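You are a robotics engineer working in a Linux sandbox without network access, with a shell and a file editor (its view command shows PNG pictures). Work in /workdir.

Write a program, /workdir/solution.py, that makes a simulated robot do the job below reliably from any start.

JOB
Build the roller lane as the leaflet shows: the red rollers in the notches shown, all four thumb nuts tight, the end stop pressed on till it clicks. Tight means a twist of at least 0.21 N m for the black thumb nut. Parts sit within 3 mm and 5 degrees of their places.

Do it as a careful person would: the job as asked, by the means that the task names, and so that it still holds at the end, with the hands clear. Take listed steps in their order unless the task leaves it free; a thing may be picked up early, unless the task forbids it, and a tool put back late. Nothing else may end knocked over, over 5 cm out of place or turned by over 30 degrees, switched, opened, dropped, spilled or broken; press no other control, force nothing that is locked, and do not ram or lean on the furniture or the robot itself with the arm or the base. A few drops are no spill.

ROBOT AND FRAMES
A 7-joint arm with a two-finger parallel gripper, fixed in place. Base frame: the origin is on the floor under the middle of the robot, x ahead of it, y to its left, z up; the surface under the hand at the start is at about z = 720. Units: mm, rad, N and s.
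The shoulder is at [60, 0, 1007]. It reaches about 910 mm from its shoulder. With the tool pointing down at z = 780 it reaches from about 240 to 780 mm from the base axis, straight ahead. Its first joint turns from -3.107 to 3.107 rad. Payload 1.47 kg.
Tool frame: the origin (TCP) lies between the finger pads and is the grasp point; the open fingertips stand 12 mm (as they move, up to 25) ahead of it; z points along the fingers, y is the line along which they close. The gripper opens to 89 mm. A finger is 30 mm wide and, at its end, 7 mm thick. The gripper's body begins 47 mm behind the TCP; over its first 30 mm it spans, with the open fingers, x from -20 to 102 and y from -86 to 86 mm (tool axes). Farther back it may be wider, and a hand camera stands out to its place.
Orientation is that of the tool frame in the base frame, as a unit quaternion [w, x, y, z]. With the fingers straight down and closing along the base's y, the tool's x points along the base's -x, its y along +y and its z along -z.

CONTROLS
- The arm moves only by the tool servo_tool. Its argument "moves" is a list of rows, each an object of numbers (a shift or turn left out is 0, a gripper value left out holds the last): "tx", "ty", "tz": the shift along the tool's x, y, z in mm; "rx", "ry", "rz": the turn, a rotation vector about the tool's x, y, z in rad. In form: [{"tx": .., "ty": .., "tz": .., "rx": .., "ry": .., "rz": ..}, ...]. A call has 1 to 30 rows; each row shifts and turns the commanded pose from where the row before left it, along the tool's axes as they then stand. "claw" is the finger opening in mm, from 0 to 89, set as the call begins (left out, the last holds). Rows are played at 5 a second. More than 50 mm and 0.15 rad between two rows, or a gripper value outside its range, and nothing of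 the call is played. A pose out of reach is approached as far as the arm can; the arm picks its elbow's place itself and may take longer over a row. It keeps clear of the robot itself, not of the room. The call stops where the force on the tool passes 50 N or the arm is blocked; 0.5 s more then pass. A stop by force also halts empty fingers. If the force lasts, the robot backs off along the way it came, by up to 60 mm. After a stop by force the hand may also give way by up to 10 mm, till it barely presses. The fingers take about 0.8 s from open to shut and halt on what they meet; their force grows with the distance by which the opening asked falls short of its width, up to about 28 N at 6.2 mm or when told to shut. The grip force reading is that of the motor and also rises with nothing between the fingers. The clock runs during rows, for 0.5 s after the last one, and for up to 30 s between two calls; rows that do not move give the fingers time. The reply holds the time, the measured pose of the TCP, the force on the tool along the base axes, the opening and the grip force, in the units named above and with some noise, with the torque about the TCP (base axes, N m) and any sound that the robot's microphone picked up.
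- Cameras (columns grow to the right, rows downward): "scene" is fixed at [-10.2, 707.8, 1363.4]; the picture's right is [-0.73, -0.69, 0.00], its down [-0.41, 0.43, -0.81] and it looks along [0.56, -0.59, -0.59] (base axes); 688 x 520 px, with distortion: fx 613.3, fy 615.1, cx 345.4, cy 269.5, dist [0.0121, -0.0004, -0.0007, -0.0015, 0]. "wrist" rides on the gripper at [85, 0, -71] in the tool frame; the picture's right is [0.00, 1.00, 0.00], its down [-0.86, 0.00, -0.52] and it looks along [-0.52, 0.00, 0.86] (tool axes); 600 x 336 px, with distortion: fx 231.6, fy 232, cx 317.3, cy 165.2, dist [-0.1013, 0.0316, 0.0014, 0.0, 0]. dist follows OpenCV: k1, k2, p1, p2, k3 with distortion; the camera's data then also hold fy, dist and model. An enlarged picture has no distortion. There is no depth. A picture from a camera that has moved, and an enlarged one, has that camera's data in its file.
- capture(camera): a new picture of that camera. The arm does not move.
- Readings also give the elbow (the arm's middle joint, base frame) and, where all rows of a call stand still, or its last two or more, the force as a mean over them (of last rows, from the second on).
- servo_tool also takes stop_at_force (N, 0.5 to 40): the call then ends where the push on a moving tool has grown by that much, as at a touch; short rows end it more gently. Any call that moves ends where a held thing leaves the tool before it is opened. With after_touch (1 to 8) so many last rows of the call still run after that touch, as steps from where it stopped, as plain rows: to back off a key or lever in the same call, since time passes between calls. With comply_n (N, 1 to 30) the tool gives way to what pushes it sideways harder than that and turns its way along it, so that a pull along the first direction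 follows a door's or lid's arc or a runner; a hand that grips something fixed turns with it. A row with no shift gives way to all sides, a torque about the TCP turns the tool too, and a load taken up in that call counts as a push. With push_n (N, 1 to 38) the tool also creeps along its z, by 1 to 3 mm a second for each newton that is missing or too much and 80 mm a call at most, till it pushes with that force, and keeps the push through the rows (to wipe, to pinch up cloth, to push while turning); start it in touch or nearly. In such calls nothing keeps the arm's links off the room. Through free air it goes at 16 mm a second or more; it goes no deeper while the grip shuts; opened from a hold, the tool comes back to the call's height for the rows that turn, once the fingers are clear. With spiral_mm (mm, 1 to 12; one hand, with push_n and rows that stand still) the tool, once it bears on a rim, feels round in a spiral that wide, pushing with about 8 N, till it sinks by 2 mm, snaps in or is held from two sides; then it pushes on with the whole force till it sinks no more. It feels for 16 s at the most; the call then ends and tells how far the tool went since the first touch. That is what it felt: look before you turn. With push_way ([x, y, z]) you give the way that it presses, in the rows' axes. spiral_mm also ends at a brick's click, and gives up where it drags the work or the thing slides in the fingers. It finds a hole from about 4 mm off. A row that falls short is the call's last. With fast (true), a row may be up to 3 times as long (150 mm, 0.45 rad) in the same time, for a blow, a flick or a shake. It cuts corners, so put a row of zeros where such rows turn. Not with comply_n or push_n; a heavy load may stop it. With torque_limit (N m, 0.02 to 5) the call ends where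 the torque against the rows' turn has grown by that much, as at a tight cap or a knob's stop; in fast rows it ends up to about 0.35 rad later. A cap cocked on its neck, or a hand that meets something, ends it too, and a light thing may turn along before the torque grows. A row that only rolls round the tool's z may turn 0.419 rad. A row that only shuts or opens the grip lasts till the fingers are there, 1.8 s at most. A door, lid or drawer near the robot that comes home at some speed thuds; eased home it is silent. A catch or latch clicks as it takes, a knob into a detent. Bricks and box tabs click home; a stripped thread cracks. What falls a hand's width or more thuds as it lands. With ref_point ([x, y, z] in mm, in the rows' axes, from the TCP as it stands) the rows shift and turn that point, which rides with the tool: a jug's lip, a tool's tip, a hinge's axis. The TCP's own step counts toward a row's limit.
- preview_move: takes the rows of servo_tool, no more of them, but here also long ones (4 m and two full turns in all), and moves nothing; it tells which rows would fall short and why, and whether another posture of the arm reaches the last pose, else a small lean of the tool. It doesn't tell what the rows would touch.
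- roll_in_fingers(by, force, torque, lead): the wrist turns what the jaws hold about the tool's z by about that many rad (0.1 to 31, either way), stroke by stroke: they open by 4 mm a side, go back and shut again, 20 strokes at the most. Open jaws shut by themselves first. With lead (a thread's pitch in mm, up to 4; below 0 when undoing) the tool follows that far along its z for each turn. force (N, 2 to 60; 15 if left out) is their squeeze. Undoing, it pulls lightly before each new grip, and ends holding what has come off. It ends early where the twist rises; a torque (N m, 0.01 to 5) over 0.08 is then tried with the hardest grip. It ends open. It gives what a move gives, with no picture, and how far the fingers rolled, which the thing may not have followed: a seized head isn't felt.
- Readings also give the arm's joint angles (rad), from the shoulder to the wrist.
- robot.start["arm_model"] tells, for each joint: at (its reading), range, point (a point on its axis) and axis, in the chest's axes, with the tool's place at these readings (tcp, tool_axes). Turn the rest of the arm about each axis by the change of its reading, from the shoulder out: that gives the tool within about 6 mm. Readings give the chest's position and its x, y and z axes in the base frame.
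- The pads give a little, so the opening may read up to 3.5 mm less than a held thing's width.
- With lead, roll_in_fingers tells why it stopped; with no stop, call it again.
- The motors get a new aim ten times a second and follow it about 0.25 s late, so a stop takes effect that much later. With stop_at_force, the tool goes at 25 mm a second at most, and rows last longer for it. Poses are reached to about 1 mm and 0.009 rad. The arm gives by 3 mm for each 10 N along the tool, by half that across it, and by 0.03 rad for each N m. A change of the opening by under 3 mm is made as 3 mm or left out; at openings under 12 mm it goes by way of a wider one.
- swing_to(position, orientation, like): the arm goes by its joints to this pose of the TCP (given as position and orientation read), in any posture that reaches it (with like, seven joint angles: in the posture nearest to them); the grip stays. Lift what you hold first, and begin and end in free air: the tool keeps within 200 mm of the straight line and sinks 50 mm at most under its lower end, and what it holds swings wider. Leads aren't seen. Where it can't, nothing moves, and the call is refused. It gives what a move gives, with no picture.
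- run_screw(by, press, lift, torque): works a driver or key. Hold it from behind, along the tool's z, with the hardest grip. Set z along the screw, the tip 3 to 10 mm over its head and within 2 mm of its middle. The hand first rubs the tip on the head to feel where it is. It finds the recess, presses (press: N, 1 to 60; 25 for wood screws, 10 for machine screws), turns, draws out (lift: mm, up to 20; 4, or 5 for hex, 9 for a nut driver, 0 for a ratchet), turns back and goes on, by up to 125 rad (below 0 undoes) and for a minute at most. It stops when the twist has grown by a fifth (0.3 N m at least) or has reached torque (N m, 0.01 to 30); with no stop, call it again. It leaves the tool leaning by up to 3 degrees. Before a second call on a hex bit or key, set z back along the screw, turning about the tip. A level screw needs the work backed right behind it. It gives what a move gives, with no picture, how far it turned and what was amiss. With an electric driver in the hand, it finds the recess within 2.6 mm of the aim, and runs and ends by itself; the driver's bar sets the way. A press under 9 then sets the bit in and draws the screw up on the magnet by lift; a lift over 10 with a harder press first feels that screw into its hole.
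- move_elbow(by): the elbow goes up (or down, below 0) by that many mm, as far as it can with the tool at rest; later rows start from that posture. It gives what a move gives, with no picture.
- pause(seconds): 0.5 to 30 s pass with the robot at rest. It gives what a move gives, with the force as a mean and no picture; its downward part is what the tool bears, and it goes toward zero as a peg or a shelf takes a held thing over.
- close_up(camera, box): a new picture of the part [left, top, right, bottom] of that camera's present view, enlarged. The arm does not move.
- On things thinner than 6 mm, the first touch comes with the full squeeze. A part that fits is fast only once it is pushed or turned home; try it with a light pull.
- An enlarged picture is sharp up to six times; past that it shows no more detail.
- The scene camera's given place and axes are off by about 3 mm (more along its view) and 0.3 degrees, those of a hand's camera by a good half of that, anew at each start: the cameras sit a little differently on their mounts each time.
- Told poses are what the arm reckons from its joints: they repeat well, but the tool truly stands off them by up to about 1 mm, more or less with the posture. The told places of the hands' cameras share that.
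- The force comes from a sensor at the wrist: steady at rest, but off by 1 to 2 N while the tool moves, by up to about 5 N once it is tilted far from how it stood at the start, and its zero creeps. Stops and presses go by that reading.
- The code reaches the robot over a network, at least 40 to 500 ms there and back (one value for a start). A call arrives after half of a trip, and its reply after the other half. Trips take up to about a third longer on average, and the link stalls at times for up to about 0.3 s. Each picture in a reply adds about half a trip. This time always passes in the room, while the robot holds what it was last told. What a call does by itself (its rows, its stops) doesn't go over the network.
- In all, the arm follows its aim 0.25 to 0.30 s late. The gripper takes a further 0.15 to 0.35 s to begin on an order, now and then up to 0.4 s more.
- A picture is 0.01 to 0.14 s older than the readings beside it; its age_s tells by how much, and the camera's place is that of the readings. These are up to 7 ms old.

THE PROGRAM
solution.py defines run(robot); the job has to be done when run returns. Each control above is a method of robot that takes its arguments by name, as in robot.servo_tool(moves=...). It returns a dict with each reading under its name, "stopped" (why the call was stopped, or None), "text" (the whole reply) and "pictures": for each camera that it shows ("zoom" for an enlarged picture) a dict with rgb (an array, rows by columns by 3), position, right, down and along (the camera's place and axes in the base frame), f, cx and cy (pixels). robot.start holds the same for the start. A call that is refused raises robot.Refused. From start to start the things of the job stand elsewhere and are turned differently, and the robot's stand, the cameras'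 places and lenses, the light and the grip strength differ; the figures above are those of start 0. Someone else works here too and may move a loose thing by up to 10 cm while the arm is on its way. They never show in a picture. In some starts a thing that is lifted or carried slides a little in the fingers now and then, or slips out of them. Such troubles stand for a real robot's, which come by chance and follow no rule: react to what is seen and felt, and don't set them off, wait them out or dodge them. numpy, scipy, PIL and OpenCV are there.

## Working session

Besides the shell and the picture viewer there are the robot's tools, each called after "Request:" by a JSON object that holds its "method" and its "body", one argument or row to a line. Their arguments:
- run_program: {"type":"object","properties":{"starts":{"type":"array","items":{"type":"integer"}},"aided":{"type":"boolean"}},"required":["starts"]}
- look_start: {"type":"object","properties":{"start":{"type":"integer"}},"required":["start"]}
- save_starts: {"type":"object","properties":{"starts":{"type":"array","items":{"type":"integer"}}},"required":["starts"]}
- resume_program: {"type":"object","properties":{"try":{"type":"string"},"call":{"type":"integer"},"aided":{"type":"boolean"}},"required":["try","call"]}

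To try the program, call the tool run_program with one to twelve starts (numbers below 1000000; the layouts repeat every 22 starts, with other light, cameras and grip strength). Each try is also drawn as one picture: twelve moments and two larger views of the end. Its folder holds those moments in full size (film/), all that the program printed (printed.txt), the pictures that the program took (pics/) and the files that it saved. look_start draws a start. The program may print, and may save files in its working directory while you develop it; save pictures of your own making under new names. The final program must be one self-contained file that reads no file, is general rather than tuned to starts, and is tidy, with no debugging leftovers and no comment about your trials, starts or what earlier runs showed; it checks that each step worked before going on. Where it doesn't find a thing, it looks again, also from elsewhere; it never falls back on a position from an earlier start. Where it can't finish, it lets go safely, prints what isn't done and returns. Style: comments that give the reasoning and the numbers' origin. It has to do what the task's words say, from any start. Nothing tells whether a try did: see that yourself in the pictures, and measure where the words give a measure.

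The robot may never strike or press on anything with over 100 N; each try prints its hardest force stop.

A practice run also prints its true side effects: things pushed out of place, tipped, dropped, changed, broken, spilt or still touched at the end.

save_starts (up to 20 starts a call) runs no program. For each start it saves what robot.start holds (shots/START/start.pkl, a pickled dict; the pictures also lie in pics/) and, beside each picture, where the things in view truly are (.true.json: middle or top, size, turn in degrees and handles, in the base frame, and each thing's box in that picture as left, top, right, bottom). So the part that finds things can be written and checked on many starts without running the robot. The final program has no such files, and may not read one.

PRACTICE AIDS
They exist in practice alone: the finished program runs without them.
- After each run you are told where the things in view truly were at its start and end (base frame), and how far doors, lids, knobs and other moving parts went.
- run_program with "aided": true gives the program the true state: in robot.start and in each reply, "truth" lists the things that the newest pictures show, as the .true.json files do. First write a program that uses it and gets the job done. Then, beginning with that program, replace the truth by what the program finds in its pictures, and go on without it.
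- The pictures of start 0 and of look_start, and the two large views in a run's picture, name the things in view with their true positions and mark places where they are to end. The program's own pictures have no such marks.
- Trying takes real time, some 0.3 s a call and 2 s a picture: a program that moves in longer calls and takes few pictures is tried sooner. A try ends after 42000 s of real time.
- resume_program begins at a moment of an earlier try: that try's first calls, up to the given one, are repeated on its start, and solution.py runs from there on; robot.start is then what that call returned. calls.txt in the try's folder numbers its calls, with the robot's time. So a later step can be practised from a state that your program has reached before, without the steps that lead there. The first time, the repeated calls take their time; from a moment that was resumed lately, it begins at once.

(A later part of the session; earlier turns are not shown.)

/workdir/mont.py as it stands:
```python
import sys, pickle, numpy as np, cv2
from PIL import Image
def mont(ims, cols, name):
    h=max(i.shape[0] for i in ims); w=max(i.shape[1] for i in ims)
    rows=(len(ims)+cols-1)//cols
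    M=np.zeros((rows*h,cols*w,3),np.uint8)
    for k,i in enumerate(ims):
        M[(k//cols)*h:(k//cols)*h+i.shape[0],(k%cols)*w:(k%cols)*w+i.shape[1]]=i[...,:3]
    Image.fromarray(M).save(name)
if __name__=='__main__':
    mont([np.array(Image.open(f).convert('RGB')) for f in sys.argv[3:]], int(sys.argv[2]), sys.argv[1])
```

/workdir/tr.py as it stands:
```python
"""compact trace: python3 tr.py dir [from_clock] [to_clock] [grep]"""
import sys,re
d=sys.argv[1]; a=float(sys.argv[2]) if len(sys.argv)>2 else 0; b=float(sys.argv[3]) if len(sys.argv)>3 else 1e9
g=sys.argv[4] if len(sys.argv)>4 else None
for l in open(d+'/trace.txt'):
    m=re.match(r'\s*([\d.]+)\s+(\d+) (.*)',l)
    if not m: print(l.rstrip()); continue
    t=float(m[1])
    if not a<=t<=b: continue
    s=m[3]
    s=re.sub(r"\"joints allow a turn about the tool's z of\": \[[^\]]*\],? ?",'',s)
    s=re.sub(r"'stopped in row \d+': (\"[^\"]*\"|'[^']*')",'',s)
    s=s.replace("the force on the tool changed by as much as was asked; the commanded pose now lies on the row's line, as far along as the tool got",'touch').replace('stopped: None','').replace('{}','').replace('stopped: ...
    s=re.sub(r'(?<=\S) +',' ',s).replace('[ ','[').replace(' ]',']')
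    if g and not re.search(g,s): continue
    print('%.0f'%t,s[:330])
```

Request:
{"method": "run_program", "body": {
  "starts": [2,3,5,8,9,10,22,23,26,28,29,33]
}}

```text
start 2: the program ran to its end; ended at 2292 s after 887 calls; force stops 0; side effects: none; picture: runs/026_start2/film.png
truly, at the start (base frame, mm): notched rail middle [459.0, 20.0, 740.0], turned -90.0 degrees; yellow guide middle [377.0, 20.0, 734.0], turned -90.0 degrees; notched rail middle [418.0, 20.0, 740.0], turned -90.0 degrees; yellow guide middle [337.0, 20.0, 734.0], turned -90.0 degrees; white roller middle [461.0, 360.0, 738.0], turned -90.0 degrees; red brake roller middle [513.0, -320.0, 738.0], turned -90.0 degrees; white roller middle [329.0, 432.0, 738.0], turned -83.0 degrees; white roller middle [409.0, -320.0, 738.0], turned -90.0 degrees; red brake roller middle [513.0, 360.0, 738.0], turned -90.0 degrees; white roller middle [565.0, -320.0, 738.0], turned -90.0 degrees; white roller middle [384.0, 386.0, 738.0], turned 84.0 degrees; white roller middle [461.0, -320.0, 738.0], turned -90.0 degrees; white roller middle [565.0, 360.0, 738.0], turned -90.0 degrees; white roller middle [357.0, -320.0, 738.0], turned -90.0 degrees; black thumb nut middle [610.0, 293.0, 734.0], turned -155.0 degrees; black thumb nut middle [671.0, 302.0, 731.0], turned -107.0 degrees
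truly, at the end (base frame, mm): notched rail middle [646.0, 21.0, 746.0], turned -90.0 degrees; yellow guide middle [646.0, 20.0, 768.0], turned -90.0 degrees; notched rail middle [503.0, 21.0, 746.0], turned -90.0 degrees; yellow guide middle [504.0, 20.0, 768.0], turned -90.0 degrees; white roller middle [574.0, 193.0, 751.0], turned -180.0 degrees; red brake roller middle [573.0, 41.0, 751.0], turned 0.0 degrees; white roller middle [574.0, -150.0, 751.0], turned 180.0 degrees; white roller middle [574.0, 2.0, 751.0], turned 0.0 degrees; red brake roller middle [574.0, 155.0, 751.0], turned -180.0 degrees; white roller middle [574.0, 117.0, 751.0], turned 0.0 degrees; white roller middle [573.0, -74.0, 751.0], turned 0.0 degrees; white roller middle [575.0, 79.0, 751.0], turned 0.0 degrees; white roller middle [574.0, -111.0, 751.0], turned -180.0 degrees; white roller middle [574.0, -35.0, 751.0], turned 0.0 degrees; black thumb nut middle [503.0, 226.0, 784.0], turned -179.0 degrees; black thumb nut middle [645.0, 225.0, 784.0], turned 130.0 degrees
thumb nut: the arm fell short
end stop: the arm fell short
The lane is built.
calls 887 real 3929

start 3: the program ran to its end; ended at 2199 s after 828 calls; force stops 0; side effects: none; picture: runs/026_start3/film.png
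truly, at the start (base frame, mm): notched rail middle [409.0, 70.0, 740.0], turned -90.0 degrees; yellow guide middle [327.0, 70.0, 734.0], turned -90.0 degrees; notched rail middle [368.0, 70.0, 740.0], turned -90.0 degrees; yellow guide middle [257.0, 23.0, 728.0], turned -89.0 degrees; white roller middle [411.0, 410.0, 738.0], turned -90.0 degrees; red brake roller middle [463.0, -270.0, 738.0], turned -90.0 degrees; white roller middle [310.0, 475.0, 738.0], turned 83.0 degrees; white roller middle [359.0, -270.0, 738.0], turned -90.0 degrees; red brake roller middle [463.0, 410.0, 738.0], turned -90.0 degrees; white roller middle [515.0, -270.0, 738.0], turned -90.0 degrees; white roller middle [359.0, 410.0, 738.0], turned -90.0 degrees; white roller middle [411.0, -270.0, 738.0], turned -90.0 degrees; white roller middle [515.0, 410.0, 738.0], turned -90.0 degrees; white roller middle [282.0, -306.0, 738.0], turned -112.0 degrees; black thumb nut middle [590.0, 408.0, 734.0], turned 119.0 degrees; black thumb nut middle [623.0, 339.0, 728.0], turned -74.0 degrees
truly, at the end (base frame, mm): notched rail middle [596.0, 69.0, 746.0], turned -90.0 degrees; yellow guide middle [596.0, 70.0, 768.0], turned -90.0 degrees; notched rail middle [454.0, 70.0, 746.0], turned -90.0 degrees; yellow guide middle [453.0, 70.0, 768.0], turned -90.0 degrees; white roller middle [524.0, 127.0, 751.0], turned 180.0 degrees; red brake roller middle [523.0, 89.0, 751.0], turned 0.0 degrees; white roller middle [524.0, -102.0, 751.0], turned 0.0 degrees; white roller middle [524.0, 13.0, 751.0], turned 0.0 degrees; red brake roller middle [526.0, 203.0, 751.0], turned 180.0 degrees; white roller middle [524.0, 165.0, 751.0], turned 0.0 degrees; white roller middle [525.0,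 -63.0, 751.0], turned 180.0 degrees; white roller middle [524.0, 50.0, 751.0], turned 0.0 degrees; white roller middle [524.0, 241.0, 751.0], turned 180.0 degrees; white roller middle [524.0, -26.0, 751.0], turned 0.0 degrees; black thumb nut middle [454.0, 275.0, 784.0], turned 57.0 degrees; black thumb nut middle [596.0, 275.0, 784.0], turned -118.0 degrees
yellow guide: the arm fell short
The lane is built.
calls 828 real 3950

start 5: the program ran to its end; ended at 2413 s after 859 calls; force stops 0; side effects: none; picture: runs/026_start5/film.png
truly, at the start (base frame, mm): notched rail middle [509.0, -130.0, 740.0], turned -90.0 degrees; yellow guide middle [427.0, -130.0, 734.0], turned -90.0 degrees; notched rail middle [468.0, -130.0, 740.0], turned -90.0 degrees; yellow guide middle [387.0, -130.0, 734.0], turned -90.0 degrees; white roller middle [511.0, 210.0, 738.0], turned -90.0 degrees; red brake roller middle [563.0, -470.0, 738.0], turned -90.0 degrees; white roller middle [352.0, 230.0, 732.0], turned 91.0 degrees; white roller middle [459.0, -470.0, 738.0], turned -90.0 degrees; red brake roller middle [563.0, 210.0, 738.0], turned -90.0 degrees; white roller middle [684.0, -520.0, 738.0], turned -158.0 degrees; white roller middle [459.0, 210.0, 738.0], turned -90.0 degrees; white roller middle [511.0, -470.0, 738.0], turned -90.0 degrees; white roller middle [615.0, 210.0, 738.0], turned -90.0 degrees; white roller middle [384.0, -504.0, 738.0], turned 93.0 degrees; black thumb nut middle [677.0, 142.0, 734.0], turned -90.0 degrees; black thumb nut middle [677.0, 202.0, 734.0], turned -90.0 degrees
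truly, at the end (base frame, mm): notched rail middle [694.0, -129.0, 746.0], turned -90.0 degrees; yellow guide middle [695.0, -130.0, 768.0], turned -90.0 degrees; notched rail middle [553.0, -129.0, 746.0], turned -90.0 degrees; yellow guide middle [553.0, -130.0, 768.0], turned -90.0 degrees; white roller middle [625.0, -33.0, 751.0], turned 180.0 degrees; red brake roller middle [623.0, -110.0, 751.0], turned 0.0 degrees; white roller middle [624.0, -300.0, 751.0], turned 0.0 degrees; white roller middle [624.0, -186.0, 751.0], turned 0.0 degrees; red brake roller middle [624.0, 4.0, 751.0], turned 180.0 degrees; white roller middle [624.0, -223.0, 751.0], turned 180.0 degrees; white roller middle [623.0, -71.0, 751.0], turned 180.0 degrees; white roller middle [624.0, -148.0, 751.0], turned 0.0 degrees; white roller middle [624.0, 41.0, 751.0], turned 180.0 degrees; white roller middle [624.0, -261.0, 751.0], turned 180.0 degrees; black thumb nut middle [552.0, 76.0, 784.0], turned -96.0 degrees; black thumb nut middle [694.0, 75.0, 784.0], turned -146.0 degrees
yellow guide: it does not go in
thumb nut: the fingers missed it
The lane is built.
calls 859 real 3798

start 8: the program ran to its end; ended at 2064 s after 832 calls; force stops 0; side effects: none; picture: runs/026_start8/film.png
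truly, at the start (base frame, mm): notched rail middle [409.0, 20.0, 740.0], turned -90.0 degrees; yellow guide middle [327.0, 20.0, 734.0], turned -90.0 degrees; notched rail middle [368.0, 20.0, 740.0], turned -90.0 degrees; yellow guide middle [287.0, 20.0, 734.0], turned -90.0 degrees; white roller middle [411.0, 360.0, 738.0], turned -90.0 degrees; red brake roller middle [463.0, -320.0, 738.0], turned -90.0 degrees; white roller middle [282.0, 411.0, 738.0], turned 81.0 degrees; white roller middle [359.0, -320.0, 738.0], turned -90.0 degrees; red brake roller middle [463.0, 360.0, 738.0], turned -90.0 degrees; white roller middle [515.0, -320.0, 738.0], turned -90.0 degrees; white roller middle [359.0, 360.0, 738.0], turned -90.0 degrees; white roller middle [411.0, -320.0, 738.0], turned -90.0 degrees; white roller middle [515.0, 360.0, 738.0], turned -90.0 degrees; white roller middle [307.0, -320.0, 738.0], turned -90.0 degrees; black thumb nut middle [570.0, 360.0, 734.0], turned 63.0 degrees; black thumb nut middle [623.0, 372.0, 731.0], turned -14.0 degrees
truly, at the end (base frame, mm): notched rail middle [594.0, 19.0, 746.0], turned -90.0 degrees; yellow guide middle [594.0, 19.0, 768.0], turned -90.0 degrees; notched rail middle [452.0, 19.0, 746.0], turned -90.0 degrees; yellow guide middle [453.0, 19.0, 768.0], turned -90.0 degrees; white roller middle [522.0, 76.0, 751.0], turned 180.0 degrees; red brake roller middle [522.0, 39.0, 751.0], turned 0.0 degrees; white roller middle [522.0, -152.0, 751.0], turned 0.0 degrees; white roller middle [522.0, -113.0, 751.0], turned 0.0 degrees; red brake roller middle [523.0, 153.0, 751.0], turned 180.0 degrees; white roller middle [523.0, 114.0, 751.0], turned 0.0 degrees; white roller middle [522.0, 1.0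, 751.0], turned 180.0 degrees; white roller middle [522.0, -75.0, 751.0], turned 180.0 degrees; white roller middle [523.0, 190.0, 751.0], turned 180.0 degrees; white roller middle [523.0, -37.0, 751.0], turned 0.0 degrees; black thumb nut middle [452.0, 225.0, 784.0], turned 30.0 degrees; black thumb nut middle [594.0, 224.0, 784.0], turned -70.0 degrees
white roller: it slipped out of the fingers
white roller: it does not go in
The lane is built.
calls 832 real 3541

start 9: the program ran to its end; ended at 1935 s after 725 calls; force stops 0; side effects: none; picture: runs/026_start9/film.png
truly, at the start (base frame, mm): notched rail middle [509.0, -30.0, 740.0], turned -90.0 degrees; yellow guide middle [427.0, -30.0, 734.0], turned -90.0 degrees; notched rail middle [468.0, -30.0, 740.0], turned -90.0 degrees; yellow guide middle [387.0, -30.0, 734.0], turned -90.0 degrees; white roller middle [511.0, 310.0, 738.0], turned -90.0 degrees; red brake roller middle [563.0, -370.0, 738.0], turned -90.0 degrees; white roller middle [336.0, 302.0, 732.0], turned 96.0 degrees; white roller middle [459.0, -370.0, 738.0], turned -90.0 degrees; red brake roller middle [563.0, 310.0, 738.0], turned -90.0 degrees; white roller middle [615.0, -370.0, 738.0], turned -90.0 degrees; white roller middle [438.0, 407.0, 736.0], turned 119.0 degrees; white roller middle [511.0, -370.0, 738.0], turned -90.0 degrees; white roller middle [615.0, 310.0, 738.0], turned -90.0 degrees; white roller middle [407.0, -370.0, 738.0], turned -90.0 degrees; black thumb nut middle [677.0, 242.0, 734.0], turned -90.0 degrees; black thumb nut middle [709.0, 304.0, 734.0], turned -32.0 degrees
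truly, at the end (base frame, mm): notched rail middle [552.0, -30.0, 746.0], turned -90.0 degrees; yellow guide middle [694.0, -30.0, 768.0], turned -90.0 degrees; notched rail middle [695.0, -30.0, 746.0], turned -90.0 degrees; yellow guide middle [552.0, -31.0, 768.0], turned -90.0 degrees; white roller middle [624.0, 66.0, 751.0], turned -180.0 degrees; red brake roller middle [624.0, -10.0, 751.0], turned 0.0 degrees; white roller middle [623.0, -162.0, 751.0], turned 0.0 degrees; white roller middle [624.0, -86.0, 751.0], turned 0.0 degrees; red brake roller middle [622.0, 104.0, 751.0], turned -180.0 degrees; white roller middle [624.0, 28.0, 751.0], turned 0.0 degrees; white roller middle [624.0, -201.0, 751.0], turned -180.0 degrees; white roller middle [624.0, -48.0, 751.0], turned 0.0 degrees; white roller middle [623.0, 141.0, 751.0], turned -180.0 degrees; white roller middle [623.0, -124.0, 751.0], turned 0.0 degrees; black thumb nut middle [552.0, 175.0, 784.0], turned -142.0 degrees; black thumb nut middle [694.0, 175.0, 784.0], turned -82.0 degrees
end stop: the arm fell short
The lane is built.
calls 725 real 3792

start 10: the program ran to its end; ended at 2039 s after 763 calls; force stops 0; side effects: none; picture: runs/026_start10/film.png
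truly, at the start (base frame, mm): notched rail middle [409.0, 20.0, 740.0], turned -90.0 degrees; yellow guide middle [327.0, 20.0, 734.0], turned -90.0 degrees; notched rail middle [368.0, 20.0, 740.0], turned -90.0 degrees; yellow guide middle [287.0, 20.0, 734.0], turned -90.0 degrees; white roller middle [421.0, 515.0, 732.0], turned 178.0 degrees; red brake roller middle [463.0, -320.0, 738.0], turned -90.0 degrees; white roller middle [307.0, 360.0, 738.0], turned -90.0 degrees; white roller middle [359.0, -320.0, 738.0], turned -90.0 degrees; red brake roller middle [463.0, 360.0, 738.0], turned -90.0 degrees; white roller middle [515.0, -320.0, 738.0], turned -90.0 degrees; white roller middle [359.0, 360.0, 738.0], turned -90.0 degrees; white roller middle [411.0, -320.0, 738.0], turned -90.0 degrees; white roller middle [515.0, 360.0, 738.0], turned -90.0 degrees; white roller middle [307.0, -320.0, 738.0], turned -90.0 degrees; black thumb nut middle [621.0, 291.0, 731.0], turned 76.0 degrees; black thumb nut middle [568.0, 313.0, 734.0], turned -24.0 degrees
truly, at the end (base frame, mm): notched rail middle [595.0, 20.0, 746.0], turned -90.0 degrees; yellow guide middle [595.0, 19.0, 768.0], turned -90.0 degrees; notched rail middle [453.0, 20.0, 746.0], turned -90.0 degrees; yellow guide middle [454.0, 20.0, 768.0], turned -90.0 degrees; white roller middle [523.0, -151.0, 751.0], turned 180.0 degrees; red brake roller middle [524.0, 40.0, 751.0], turned 0.0 degrees; white roller middle [523.0, -112.0, 751.0], turned 180.0 degrees; white roller middle [523.0, 2.0, 751.0], turned 0.0 degrees; red brake roller middle [525.0, 154.0, 751.0], turned 180.0 degrees; white roller middle [524.0, 116.0, 751.0], turned 0.0 degrees; white roller middle [524.0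, 78.0, 751.0], turned 180.0 degrees; white roller middle [523.0, -36.0, 751.0], turned 0.0 degrees; white roller middle [524.0, 191.0, 751.0], turned 180.0 degrees; white roller middle [524.0, -74.0, 751.0], turned 0.0 degrees; black thumb nut middle [595.0, 225.0, 784.0], turned -46.0 degrees; black thumb nut middle [453.0, 225.0, 784.0], turned -48.0 degrees
white roller: it slipped out of the fingers
The lane is built.
calls 763 real 3638

start 22: the program ran to its end; ended at 2311 s after 1138 calls; force stops 0; side effects: none; picture: runs/026_start22/film.png
truly, at the start (base frame, mm): notched rail middle [459.0, 20.0, 740.0], turned -90.0 degrees; yellow guide middle [377.0, 20.0, 734.0], turned -90.0 degrees; notched rail middle [418.0, 20.0, 740.0], turned -90.0 degrees; yellow guide middle [300.0, -44.0, 728.0], turned -92.0 degrees; white roller middle [461.0, 360.0, 738.0], turned -90.0 degrees; red brake roller middle [513.0, -320.0, 738.0], turned -90.0 degrees; white roller middle [357.0, 360.0, 738.0], turned -90.0 degrees; white roller middle [408.0, -357.0, 738.0], turned 99.0 degrees; red brake roller middle [513.0, 360.0, 738.0], turned -90.0 degrees; white roller middle [565.0, -320.0, 738.0], turned -90.0 degrees; white roller middle [298.0, 301.0, 732.0], turned 95.0 degrees; white roller middle [461.0, -320.0, 738.0], turned -90.0 degrees; white roller middle [565.0, 360.0, 738.0], turned -90.0 degrees; white roller middle [357.0, -320.0, 738.0], turned -90.0 degrees; black thumb nut middle [672.0, 302.0, 731.0], turned -114.0 degrees; black thumb nut middle [627.0, 352.0, 734.0], turned -90.0 degrees
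truly, at the end (base frame, mm): notched rail middle [645.0, 20.0, 746.0], turned -90.0 degrees; yellow guide middle [377.0, 20.0, 734.0], turned -90.0 degrees; notched rail middle [503.0, 20.0, 746.0], turned -90.0 degrees; yellow guide middle [300.0, -44.0, 728.0], turned -92.0 degrees; white roller middle [575.0, 191.0, 751.0], turned 180.0 degrees; red brake roller middle [574.0, 39.0, 751.0], turned 0.0 degrees; white roller middle [574.0, 77.0, 751.0], turned 180.0 degrees; white roller middle [574.0, -113.0, 751.0], turned -180.0 degrees; red brake roller middle [574.0, 152.0, 751.0], turned 180.0 degrees; white roller middle [573.0, 115.0, 751.0], turned 0.0 degrees; white roller middle [574.0, -75.0, 751.0], turned 180.0 degrees; white roller middle [574.0, 1.0, 751.0], turned 0.0 degrees; white roller middle [575.0, 172.0, 765.0], turned 180.0 degrees; white roller middle [573.0, -37.0, 751.0], turned 0.0 degrees; black thumb nut middle [672.0, 302.0, 731.0], turned -114.0 degrees; black thumb nut middle [627.0, 352.0, 734.0], turned -90.0 degrees
notched rail: it slipped out of the fingers
white roller: it slipped out of the fingers
white roller: it slipped out of the fingers
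white roller: it slipped out of the fingers
white roller: it slipped out of the fingers
white roller: none is to be seen
white roller: the fingers missed it
white roller: none is to be seen
white roller: it is no longer where it was
white roller: none is to be seen
white roller: it slipped out of the fingers
white roller: the hand had no room to grip it
white roller: none is to be seen
white roller: the hand had no room to grip it
white roller: none is to be seen
white roller: none is to be seen
white roller: none is to be seen
white roller: none is to be seen
white roller: none is to be seen
white roller: the hand had no room to grip it
Gave up at: white roller. Not built: white roller, yellow guide, yellow guide, thumb nut, thumb nut, thumb nut, thumb nut, end stop.
calls 1138 real 2921

start 23: the program ran to its end; ended at 4483 s after 1969 calls; force stops 0; side effects: none; picture: runs/026_start23/film.png
truly, at the start (base frame, mm): notched rail middle [409.0, -80.0, 740.0], turned -90.0 degrees; yellow guide middle [327.0, -80.0, 734.0], turned -90.0 degrees; notched rail middle [368.0, -80.0, 740.0], turned -90.0 degrees; yellow guide middle [282.0, -105.0, 734.0], turned -93.0 degrees; white roller middle [411.0, 260.0, 738.0], turned -90.0 degrees; red brake roller middle [463.0, -420.0, 738.0], turned -90.0 degrees; white roller middle [307.0, 260.0, 738.0], turned -90.0 degrees; white roller middle [359.0, -420.0, 738.0], turned -90.0 degrees; red brake roller middle [461.0, 414.0, 732.0], turned 18.0 degrees; white roller middle [585.0, -493.0, 738.0], turned -26.0 degrees; white roller middle [359.0, 260.0, 738.0], turned -90.0 degrees; white roller middle [411.0, -420.0, 738.0], turned -90.0 degrees; white roller middle [515.0,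 260.0, 738.0], turned -90.0 degrees; white roller middle [307.0, -420.0, 738.0], turned -90.0 degrees; black thumb nut middle [577.0, 192.0, 734.0], turned -90.0 degrees; black thumb nut middle [577.0, 252.0, 734.0], turned -90.0 degrees
truly, at the end (base frame, mm): notched rail middle [594.0, -80.0, 746.0], turned -90.0 degrees; yellow guide middle [594.0, -81.0, 768.0], turned -90.0 degrees; notched rail middle [451.0, -81.0, 746.0], turned -90.0 degrees; yellow guide middle [452.0, -81.0, 768.0], turned -90.0 degrees; white roller middle [524.0, 15.0, 751.0], turned -180.0 degrees; red brake roller middle [521.0, -61.0, 751.0], turned 0.0 degrees; white roller middle [523.0, -23.0, 751.0], turned -180.0 degrees; white roller middle [521.0, -213.0, 751.0], turned 0.0 degrees; red brake roller middle [521.0, 53.0, 751.0], turned 0.0 degrees; white roller middle [524.0, -99.0, 751.0], turned 0.0 degrees; white roller middle [524.0, 90.0, 751.0], turned -180.0 degrees; white roller middle [523.0, -138.0, 751.0], turned 0.0 degrees; white roller middle [521.0, -252.0, 751.0], turned 180.0 degrees; white roller middle [307.0, -421.0, 738.0], turned -90.0 degrees; black thumb nut middle [594.0, 124.0, 784.0], turned -14.0 degrees; black thumb nut middle [452.0, 125.0, 784.0], turned -118.0 degrees
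notched rail: it slipped out of the fingers
notched rail: none is to be seen
notched rail: none is to be seen
white roller: it slipped out of the fingers
white roller: it slipped out of the fingers
white roller: it slipped out of the fingers
white roller: it does not go in
white roller: it slipped out of the fingers
white roller: the arm fell short
white roller: the arm fell short
white roller: the arm fell short
white roller: the arm fell short
white roller: the arm fell short
yellow guide: it slipped out of the fingers
thumb nut: it does not come tight
thumb nut: it does not come tight
thumb nut: it does not come tight
thumb nut: it slipped out of the fingers
thumb nut: none is to be seen
thumb nut: none is to be seen
thumb nut: it does not come tight
thumb nut: it does not come tight
centring the rollers: a roller is not to be seen in its notch
centring the rollers: a roller is not to be seen in its notch
centring the rollers: a roller is not to be seen in its notch
centring the rollers: a roller is not to be seen in its notch
centring the rollers: a roller is not to be seen in its notch
centring the rollers: a roller is not to be seen in its notch
centring the rollers: a roller is not to be seen in its notch
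centring the rollers: a roller is not to be seen in its notch
Gave up at: centring the rollers. Not built: end stop.
calls 1969 real 7191

start 26: the program ran to its end; ended at 3246 s after 1465 calls; force stops 0; side effects: none; picture: runs/026_start26/film.png
truly, at the start (base frame, mm): notched rail middle [509.0, 70.0, 740.0], turned -90.0 degrees; yellow guide middle [427.0, 70.0, 734.0], turned -90.0 degrees; notched rail middle [468.0, 70.0, 740.0], turned -90.0 degrees; yellow guide middle [387.0, 70.0, 734.0], turned -90.0 degrees; white roller middle [511.0, 410.0, 738.0], turned -90.0 degrees; red brake roller middle [563.0, -270.0, 738.0], turned -90.0 degrees; white roller middle [407.0, 410.0, 738.0], turned -90.0 degrees; white roller middle [459.0, -270.0, 738.0], turned -90.0 degrees; red brake roller middle [562.0, 460.0, 738.0], turned -83.0 degrees; white roller middle [703.0, -318.0, 738.0], turned -4.0 degrees; white roller middle [459.0, 410.0, 738.0], turned -90.0 degrees; white roller middle [511.0, -270.0, 738.0], turned -90.0 degrees; white roller middle [615.0, 410.0, 738.0], turned -90.0 degrees; white roller middle [407.0, -270.0, 738.0], turned -90.0 degrees; black thumb nut middle [697.0, 416.0, 734.0], turned 6.0 degrees; black thumb nut middle [723.0, 374.0, 728.0], turned -179.0 degrees
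truly, at the end (base frame, mm): notched rail middle [554.0, 71.0, 746.0], turned -90.0 degrees; yellow guide middle [553.0, 70.0, 768.0], turned -90.0 degrees; notched rail middle [695.0, 70.0, 746.0], turned -90.0 degrees; yellow guide middle [695.0, 70.0, 768.0], turned -90.0 degrees; white roller middle [624.0, -62.0, 751.0], turned 180.0 degrees; red brake roller middle [624.0, 204.0, 751.0], turned 0.0 degrees; white roller middle [625.0, -101.0, 751.0], turned 180.0 degrees; white roller middle [625.0, 13.0, 751.0], turned 0.0 degrees; red brake roller middle [626.0, 89.0, 751.0], turned 180.0 degrees; white roller middle [624.0, 127.0, 751.0], turned 0.0 degrees; white roller middle [625.0, 242.0, 751.0], turned 180.0 degrees; white roller middle [625.0, 51.0, 751.0], turned 0.0 degrees; white roller middle [626.0, 166.0, 751.0], turned 180.0 degrees; white roller middle [625.0, -24.0, 751.0], turned 0.0 degrees; black thumb nut middle [694.0, -135.0, 784.0], turned -85.0 degrees; black thumb nut middle [552.0, -135.0, 784.0], turned -28.0 degrees
notched rail: it slipped out of the fingers
white roller: it slipped out of the fingers
white roller: it slipped out of the fingers
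white roller: it slipped out of the fingers
yellow guide: it slipped out of the fingers
yellow guide: the hand had no room to grip it
yellow guide: it had fallen over
yellow guide: it had fallen over
thumb nut: it slipped out of the fingers
thumb nut: the fingers missed it
thumb nut: it slipped out of the fingers
thumb nut: the hand has no room to set it down
thumb nut: the hand has no room to set it down
thumb nut: none is to be seen
thumb nut: none is to be seen
thumb nut: none is to be seen
thumb nut: none is to be seen
thumb nut: none is to be seen
thumb nut: none is to be seen
thumb nut: none is to be seen
thumb nut: none is to be seen
Gave up at: thumb nut. Not built: thumb nut, end stop.
calls 1465 real 4443

start 28: the program ran to its end; ended at 2951 s after 1736 calls; force stops 0; side effects: none; picture: runs/026_start28/film.png
truly, at the start (base frame, mm): notched rail middle [459.0, 20.0, 740.0], turned -90.0 degrees; yellow guide middle [377.0, 20.0, 734.0], turned -90.0 degrees; notched rail middle [418.0, 20.0, 740.0], turned -90.0 degrees; yellow guide middle [337.0, 20.0, 734.0], turned -90.0 degrees; white roller middle [461.0, 360.0, 738.0], turned -90.0 degrees; red brake roller middle [513.0, -320.0, 738.0], turned -90.0 degrees; white roller middle [329.0, 395.0, 738.0], turned -61.0 degrees; white roller middle [409.0, -320.0, 738.0], turned -90.0 degrees; red brake roller middle [504.0, 488.0, 732.0], turned -178.0 degrees; white roller middle [635.0, -385.0, 738.0], turned 34.0 degrees; white roller middle [409.0, 360.0, 738.0], turned -90.0 degrees; white roller middle [461.0, -320.0, 738.0], turned -90.0 degrees; white roller middle [565.0, 360.0, 738.0], turned -90.0 degrees; white roller middle [357.0, -320.0, 738.0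], turned -90.0 degrees; black thumb nut middle [673.0, 293.0, 731.0], turned -134.0 degrees; black thumb nut middle [627.0, 352.0, 734.0], turned -90.0 degrees
truly, at the end (base frame, mm): notched rail middle [645.0, 20.0, 746.0], turned -90.0 degrees; yellow guide middle [645.0, 19.0, 768.0], turned -90.0 degrees; notched rail middle [503.0, 20.0, 746.0], turned -90.0 degrees; yellow guide middle [405.0, 21.0, 734.0], turned 91.0 degrees; white roller middle [573.0, 114.0, 751.0], turned 180.0 degrees; red brake roller middle [574.0, 38.0, 751.0], turned 0.0 degrees; white roller middle [573.0, -152.0, 751.0], turned 180.0 degrees; white roller middle [567.0, -108.0, 758.0], turned -22.0 degrees; red brake roller middle [573.0, 153.0, 751.0], turned 180.0 degrees; white roller middle [573.0, -75.0, 751.0], turned 0.0 degrees; white roller middle [573.0, 76.0, 751.0], turned 180.0 degrees; white roller middle [573.0, 1.0, 751.0], turned 0.0 degrees; white roller middle [573.0, 190.0, 751.0], turned 180.0 degrees; white roller middle [573.0, -37.0, 751.0], turned 0.0 degrees; black thumb nut middle [674.0, 293.0, 731.0], turned -135.0 degrees; black thumb nut middle [627.0, 352.0, 734.0], turned -90.0 degrees
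white roller: it slipped out of the fingers
white roller: it slipped out of the fingers
white roller: it slipped out of the fingers
white roller: the hand has no room to set it down
yellow guide: it does not go in
yellow guide: it does not go in
yellow guide: it does not go in
yellow guide: it does not go in
yellow guide: it does not go in
yellow guide: it does not go in
yellow guide: it does not go in
yellow guide: it does not go in
Gave up at: yellow guide. Not built: yellow guide, thumb nut, thumb nut, thumb nut, thumb nut, end stop.
clearing the hand: it slipped out of the fingers
calls 1736 real 3757

start 29: the program ran to its end; ended at 2745 s after 1088 calls; force stops 0; side effects: none; picture: runs/026_start29/film.png
truly, at the start (base frame, mm): notched rail middle [409.0, -80.0, 740.0], turned -90.0 degrees; yellow guide middle [327.0, -80.0, 734.0], turned -90.0 degrees; notched rail middle [368.0, -80.0, 740.0], turned -90.0 degrees; yellow guide middle [287.0, -80.0, 734.0], turned -90.0 degrees; white roller middle [411.0, 260.0, 738.0], turned -90.0 degrees; red brake roller middle [463.0, -420.0, 738.0], turned -90.0 degrees; white roller middle [307.0, 260.0, 738.0], turned -90.0 degrees; white roller middle [359.0, -420.0, 738.0], turned -90.0 degrees; red brake roller middle [463.0, 260.0, 738.0], turned -90.0 degrees; white roller middle [515.0, -420.0, 738.0], turned -90.0 degrees; white roller middle [359.0, 260.0, 738.0], turned -90.0 degrees; white roller middle [411.0, -420.0, 738.0], turned -90.0 degrees; white roller middle [515.0, 260.0, 738.0], turned -90.0 degrees; white roller middle [287.0, -492.0, 738.0], turned -80.0 degrees; black thumb nut middle [622.0, 187.0, 731.0], turned -26.0 degrees; black thumb nut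 middle [577.0, 252.0, 734.0], turned -90.0 degrees
truly, at the end (base frame, mm): notched rail middle [596.0, -81.0, 746.0], turned -90.0 degrees; yellow guide middle [595.0, -80.0, 768.0], turned -90.0 degrees; notched rail middle [453.0, -81.0, 746.0], turned -90.0 degrees; yellow guide middle [453.0, -80.0, 768.0], turned -90.0 degrees; white roller middle [525.0, -252.0, 751.0], turned -180.0 degrees; red brake roller middle [526.0, -61.0, 751.0], turned 0.0 degrees; white roller middle [525.0, -23.0, 751.0], turned -180.0 degrees; white roller middle [526.0, -138.0, 751.0], turned 0.0 degrees; red brake roller middle [526.0, 52.0, 751.0], turned -180.0 degrees; white roller middle [526.0, 15.0, 751.0], turned 0.0 degrees; white roller middle [525.0, 90.0, 751.0], turned -180.0 degrees; white roller middle [525.0, -100.0, 751.0], turned 0.0 degrees; white roller middle [525.0, -213.0, 751.0], turned -180.0 degrees; white roller middle [525.0, -175.0, 751.0], turned 0.0 degrees; black thumb nut middle [595.0, 125.0, 784.0], turned 45.0 degrees; black thumb nut middle [453.0, 125.0, 784.0], turned 110.0 degrees
notched rail: it slipped out of the fingers
white roller: it slipped out of the fingers
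white roller: it slipped out of the fingers
yellow guide: it slipped out of the fingers
thumb nut: it slipped out of the fingers
thumb nut: it slipped out of the fingers
end stop: it slipped out of the fingers
The lane is built.
calls 1088 real 4435

start 33: the program ran to its end; ended at 1129 s after 487 calls; force stops 0; side effects: none; picture: runs/026_start33/film.png
truly, at the start (base frame, mm): notched rail middle [509.0, -30.0, 740.0], turned -90.0 degrees; yellow guide middle [427.0, -30.0, 734.0], turned -90.0 degrees; notched rail middle [468.0, -30.0, 740.0], turned -90.0 degrees; yellow guide middle [387.0, -30.0, 734.0], turned -90.0 degrees; white roller middle [511.0, 310.0, 738.0], turned -90.0 degrees; red brake roller middle [563.0, -370.0, 738.0], turned -90.0 degrees; white roller middle [407.0, 310.0, 738.0], turned -90.0 degrees; white roller middle [459.0, -370.0, 738.0], turned -90.0 degrees; red brake roller middle [563.0, 310.0, 738.0], turned -90.0 degrees; white roller middle [615.0, -370.0, 738.0], turned -90.0 degrees; white roller middle [459.0, 310.0, 738.0], turned -90.0 degrees; white roller middle [511.0, -370.0, 738.0], turned -90.0 degrees; white roller middle [615.0, 310.0, 738.0], turned -90.0 degrees; white roller middle [407.0, -370.0, 738.0], turned -90.0 degrees; black thumb nut middle [694.0, 239.0, 734.0], turned -138.0 degrees; black thumb nut middle [665.0, 294.0, 734.0], turned -126.0 degrees
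truly, at the end (base frame, mm): notched rail middle [499.0, -31.0, 734.0], turned -90.0 degrees; yellow guide middle [427.0, -30.0, 734.0], turned -90.0 degrees; notched rail middle [696.0, -31.0, 746.0], turned -90.0 degrees; yellow guide middle [387.0, -30.0, 734.0], turned -90.0 degrees; white roller middle [511.0, 310.0, 738.0], turned -90.0 degrees; red brake roller middle [563.0, -370.0, 738.0], turned -90.0 degrees; white roller middle [407.0, 310.0, 738.0], turned -90.0 degrees; white roller middle [459.0, -370.0, 738.0], turned -90.0 degrees; red brake roller middle [563.0, 310.0, 738.0], turned -90.0 degrees; white roller middle [615.0, -370.0, 738.0], turned -90.0 degrees; white roller middle [459.0, 310.0, 738.0], turned -90.0 degrees; white roller middle [511.0, -370.0, 738.0], turned -90.0 degrees; white roller middle [615.0, 310.0, 738.0], turned -90.0 degrees; white roller middle [407.0, -370.0, 738.0], turned -90.0 degrees; black thumb nut middle [694.0, 239.0, 734.0], turned -138.0 degrees; black thumb nut middle [665.0, 294.0, 734.0], turned -126.0 degrees
notched rail: it slipped out of the fingers
notched rail: it slipped out of the fingers
notched rail: it had fallen over
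notched rail: it had fallen over
notched rail: it had fallen over
notched rail: it had fallen over
notched rail: it had fallen over
notched rail: it had fallen over
notched rail: it had fallen over
notched rail: it had fallen over
Gave up at: notched rail. Not built: notched rail, red roller, red roller, white roller, white roller, white roller, white roller, white roller, white roller, white roller, white roller, yellow guide, yellow guide, thumb nut, thumb nut, thumb nut, thumb nut, end stop.
calls 487 real 1580
```

```bash
cd /workdir && cat > ends.py <<'E'
"""python3 ends.py RUN starts... : the end views"""
import sys, numpy as np
from PIL import Image
from mont import mont
import cv2
ims=[]
for s in sys.argv[2:]:
    im=np.array(Image.open('runs/%s_start%s/film.png'%(sys.argv[1],s)).convert('RGB'))[600:,:].copy()
    cv2.putText(im,s,(3,20),0,0.7,(0,255,0),2); ims.append(im)
mont(ims,1 if len(ims)<4 else 2,'v/ends.png')
E
python3 ends.py 026 2 3 5 8 9 10; for s in 2 3 5 8 9 10; do echo == $s; python3 tr.py runs/026_start$s 0 9999 'SETBACK|heard|confirm stop|fit seen_on_seat (stop|nut)' | cut -c1-210; done
```

```text
== 2
1057   fit seen_on_seat nut views [158, 159] q 0.97 [0.97 0.97] moved [0.75 0.32 -0.04] [-1.5 3.9 0.]
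1298   fit seen_on_seat nut views [169, 170] q 0.97 [0.97 0.96] moved [0.07 0.23 1.22] [0.1 2. -0.]
1534   fit seen_on_seat nut views [180, 181] q 0.96 [0.97 0.95] moved [0.14 -0.08 1.17] [-0.9 4.1 -0.]
1597  !! SETBACK the arm fell short
1653  fit seen_on_seat nut views [201, 202] q 0.97 [0.95 0.99] moved [0.79 0.12 6.15] [-0.9 0.6 0.]
1862   fit seen_on_seat nut views [207, 208] q 0.97 [0.97 0.97] moved [0.57 -0.08 0.14] [-1.2 4. -0.]
2178  !! SETBACK the arm fell short
2233  fit seen_on_seat stop views [243, 244] q 0.97 [1. 0.94] moved [0.24 -1.13 1.27] [-3.8 -0.3 0.6]
2260   . servo_tool pos [573.6, 226.3, 822.9] F [2.2, 1.7, 24.4] M [-0.3, 0.15, -0.04] op 0.0 {'mean force': [2.13, 1.69, 24.27], 'heard': 'snap'}
2266  confirm stop [205. 0. 33.] call 871
2285   fit seen_on_seat stop views [249, 250] q 0.93 [1. 0.88] moved [0.16 -0.82 0.13] [-2.9 0.2 -0.7]
== 3
791   !! SETBACK the arm fell short
1181   fit seen_on_seat nut views [175, 176] q 0.93 [0.91 0.95] moved [-0.39 -0.63 0.53] [-0.2 4.2 -0.]
1439   fit seen_on_seat nut views [186, 187] q 0.97 [0.99 0.95] moved [-1.04 -0.39 0.45] [3.1 -0.3 -0.]
1673   fit seen_on_seat nut views [197, 198] q 0.96 [0.96 0.95] moved [0.22 -0.21 0.48] [5.2 3.4 -0.]
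1918   fit seen_on_seat nut views [208, 209] q 0.94 [0.91 0.97] moved [-0.83 -0.37 0.67] [-3.5 5. 0.]
2167   . servo_tool pos [523.3, 275.1, 822.3] F [0.4, 0.8, 20.1] M [-0.3, 0.03, -0.01] op 0.0 {'mean force': [0.48, 0.79, 20.26], 'heard': 'snap'}
2172  confirm stop [205. 0. 33.] call 812
2192   fit seen_on_seat stop views [231, 232] q 0.94 [0.99 0.91] moved [0.46 -0.11 0.11] [2.3 0.5 -19.3]
== 5
918  !! SETBACK it does not go in
1390   fit seen_on_seat nut views [193, 194] q 0.96 [0.96 0.95] moved [0.16 -0.23 0.95] [-2. -2.7 0.]
1646   fit seen_on_seat nut views [204, 205] q 0.96 [0.97 0.95] moved [0.04 -0.2 0.59] [-3.2 -0.8 0.]
1676   !! SETBACK the fingers missed it
1985   fit seen_on_seat nut views [228, 229] q 0.92 [0.91 0.94] moved [0.13 -0.12 0.64] [-2.3 -1.9 0.]
2233   fit seen_on_seat nut views [239, 240] q 0.93 [0.92 0.94] moved [-0.09 0.12 0.64] [2.6 -1.5 -0.]
2374   . servo_tool pos [623.3, 75.1, 822.3] F [-0.3, 0.6, 18.6] M [-0.22, -0.11, -0.01] op 0.0 {'mean force': [-0.39, 0.58, 18.91], 'heard': 'snap'}
2380  confirm stop [205. 0. 33.] call 843
2405   fit seen_on_seat stop views [259, 260] q 0.98 [0.98 0.98] moved [0.12 0.03 0.75] [-1.4 -2.6 2.8]
== 8
516   !! SETBACK it slipped out of the fingers
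767  !! SETBACK it does not go in
1207   fit seen_on_seat nut views [202, 203] q 0.94 [0.92 0.96] moved [0.25 -0.02 0.24] [0.5 1.9 -0.]
1433   fit seen_on_seat nut views [213, 214] q 0.96 [0.94 0.99] moved [-0.09 0.06 0.79] [0.4 0.7 -0.]
1686   fit seen_on_seat nut views [224, 225] q 0.94 [0.95 0.94] moved [0.05 -0.09 0.92] [0.7 1.6 -0.]
1939   fit seen_on_seat nut views [235, 236] q 0.96 [0.92 0.99] moved [-0.09 -0.06 0.23] [0.9 2.3 0.]
2036   . servo_tool pos [523.5, 223.3, 822.6] F [-0.9, 0.1, 25.3] M [-0.18, 0.1, -0.03] op 0.0 {'mean force': [-0.86, 0.1, 25.26], 'heard': 'snap'}
2041  confirm stop [205. 0. 33.] call 816
2058   fit seen_on_seat stop views [254, 255] q 0.96 [1. 0.93] moved [-0.08 -0.31 0.33] [0.6 -0.8 -13.8]
== 9
1012   fit seen_on_seat nut views [153, 154] q 0.97 [0.99 0.95] moved [-0.13 -0.37 1.3] [2.5 0.8 -0.]
1254   fit seen_on_seat nut views [164, 165] q 0.92 [0.95 0.89] moved [-0.27 -0.24 1.22] [-1.2 0.1 -0.]
1486   fit seen_on_seat nut views [175, 176] q 0.93 [0.94 0.92] moved [-0.19 -0.24 1.3] [-2.7 -3.6 -0.]
1720   fit seen_on_seat nut views [186, 187] q 0.94 [0.92 0.96] moved [0.23 0.24 1.45] [0.3 -0.7 0.]
1834  !! SETBACK the arm fell short
1886  fit seen_on_seat stop views [213, 214] q 0.95 [1. 0.92] moved [-0.06 -0. 1.88] [-0.3 -1.8 -1.9]
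1905   . servo_tool pos [622.3, 175.6, 822.2] F [2.7, 1.0, 13.5] M [-0.05, -0.09, 0.02] op 0.0 {'mean force': [2.57, 0.92, 13.26], 'heard': 'snap'}
1910  confirm stop [205. 0. 33.] call 709
1928   fit seen_on_seat stop views [219, 220] q 0.95 [0.95 0.94] moved [-0.01 0.17 0.92] [-2.5 -1.3 7.2]
== 10
428  !! SETBACK it slipped out of the fingers
1054   fit seen_on_seat nut views [169, 170] q 0.94 [0.94 0.95] moved [-0.02 -0.37 0.57] [-0.1 1.3 -0.]
1337   fit seen_on_seat nut views [180, 181] q 0.92 [0.92 0.92] moved [-0.23 -0.14 0.71] [1. 2.2 0.]
1585   fit seen_on_seat nut views [191, 192] q 0.90 [0.91 0.9] moved [-0.09 -0.02 0.74] [3. -2.5 0.]
1844   fit seen_on_seat nut views [206, 207] q 0.96 [0.96 0.96] moved [0.02 -0.08 0.49] [3.5 1.9 -0.]
2009   . servo_tool pos [524.9, 224.5, 822.5] F [2.6, -0.1, 19.4] M [-0.16, 0.06, 0.03] op 0.0 {'mean force': [2.35, -0.15, 19.51], 'heard': 'snap'}
2014  confirm stop [205. 0. 33.] call 747
2031   fit seen_on_seat stop views [233, 234] q 0.93 [0.97 0.91] moved [0.31 0.12 0.43] [-0.8 -0.7 -7.]
```

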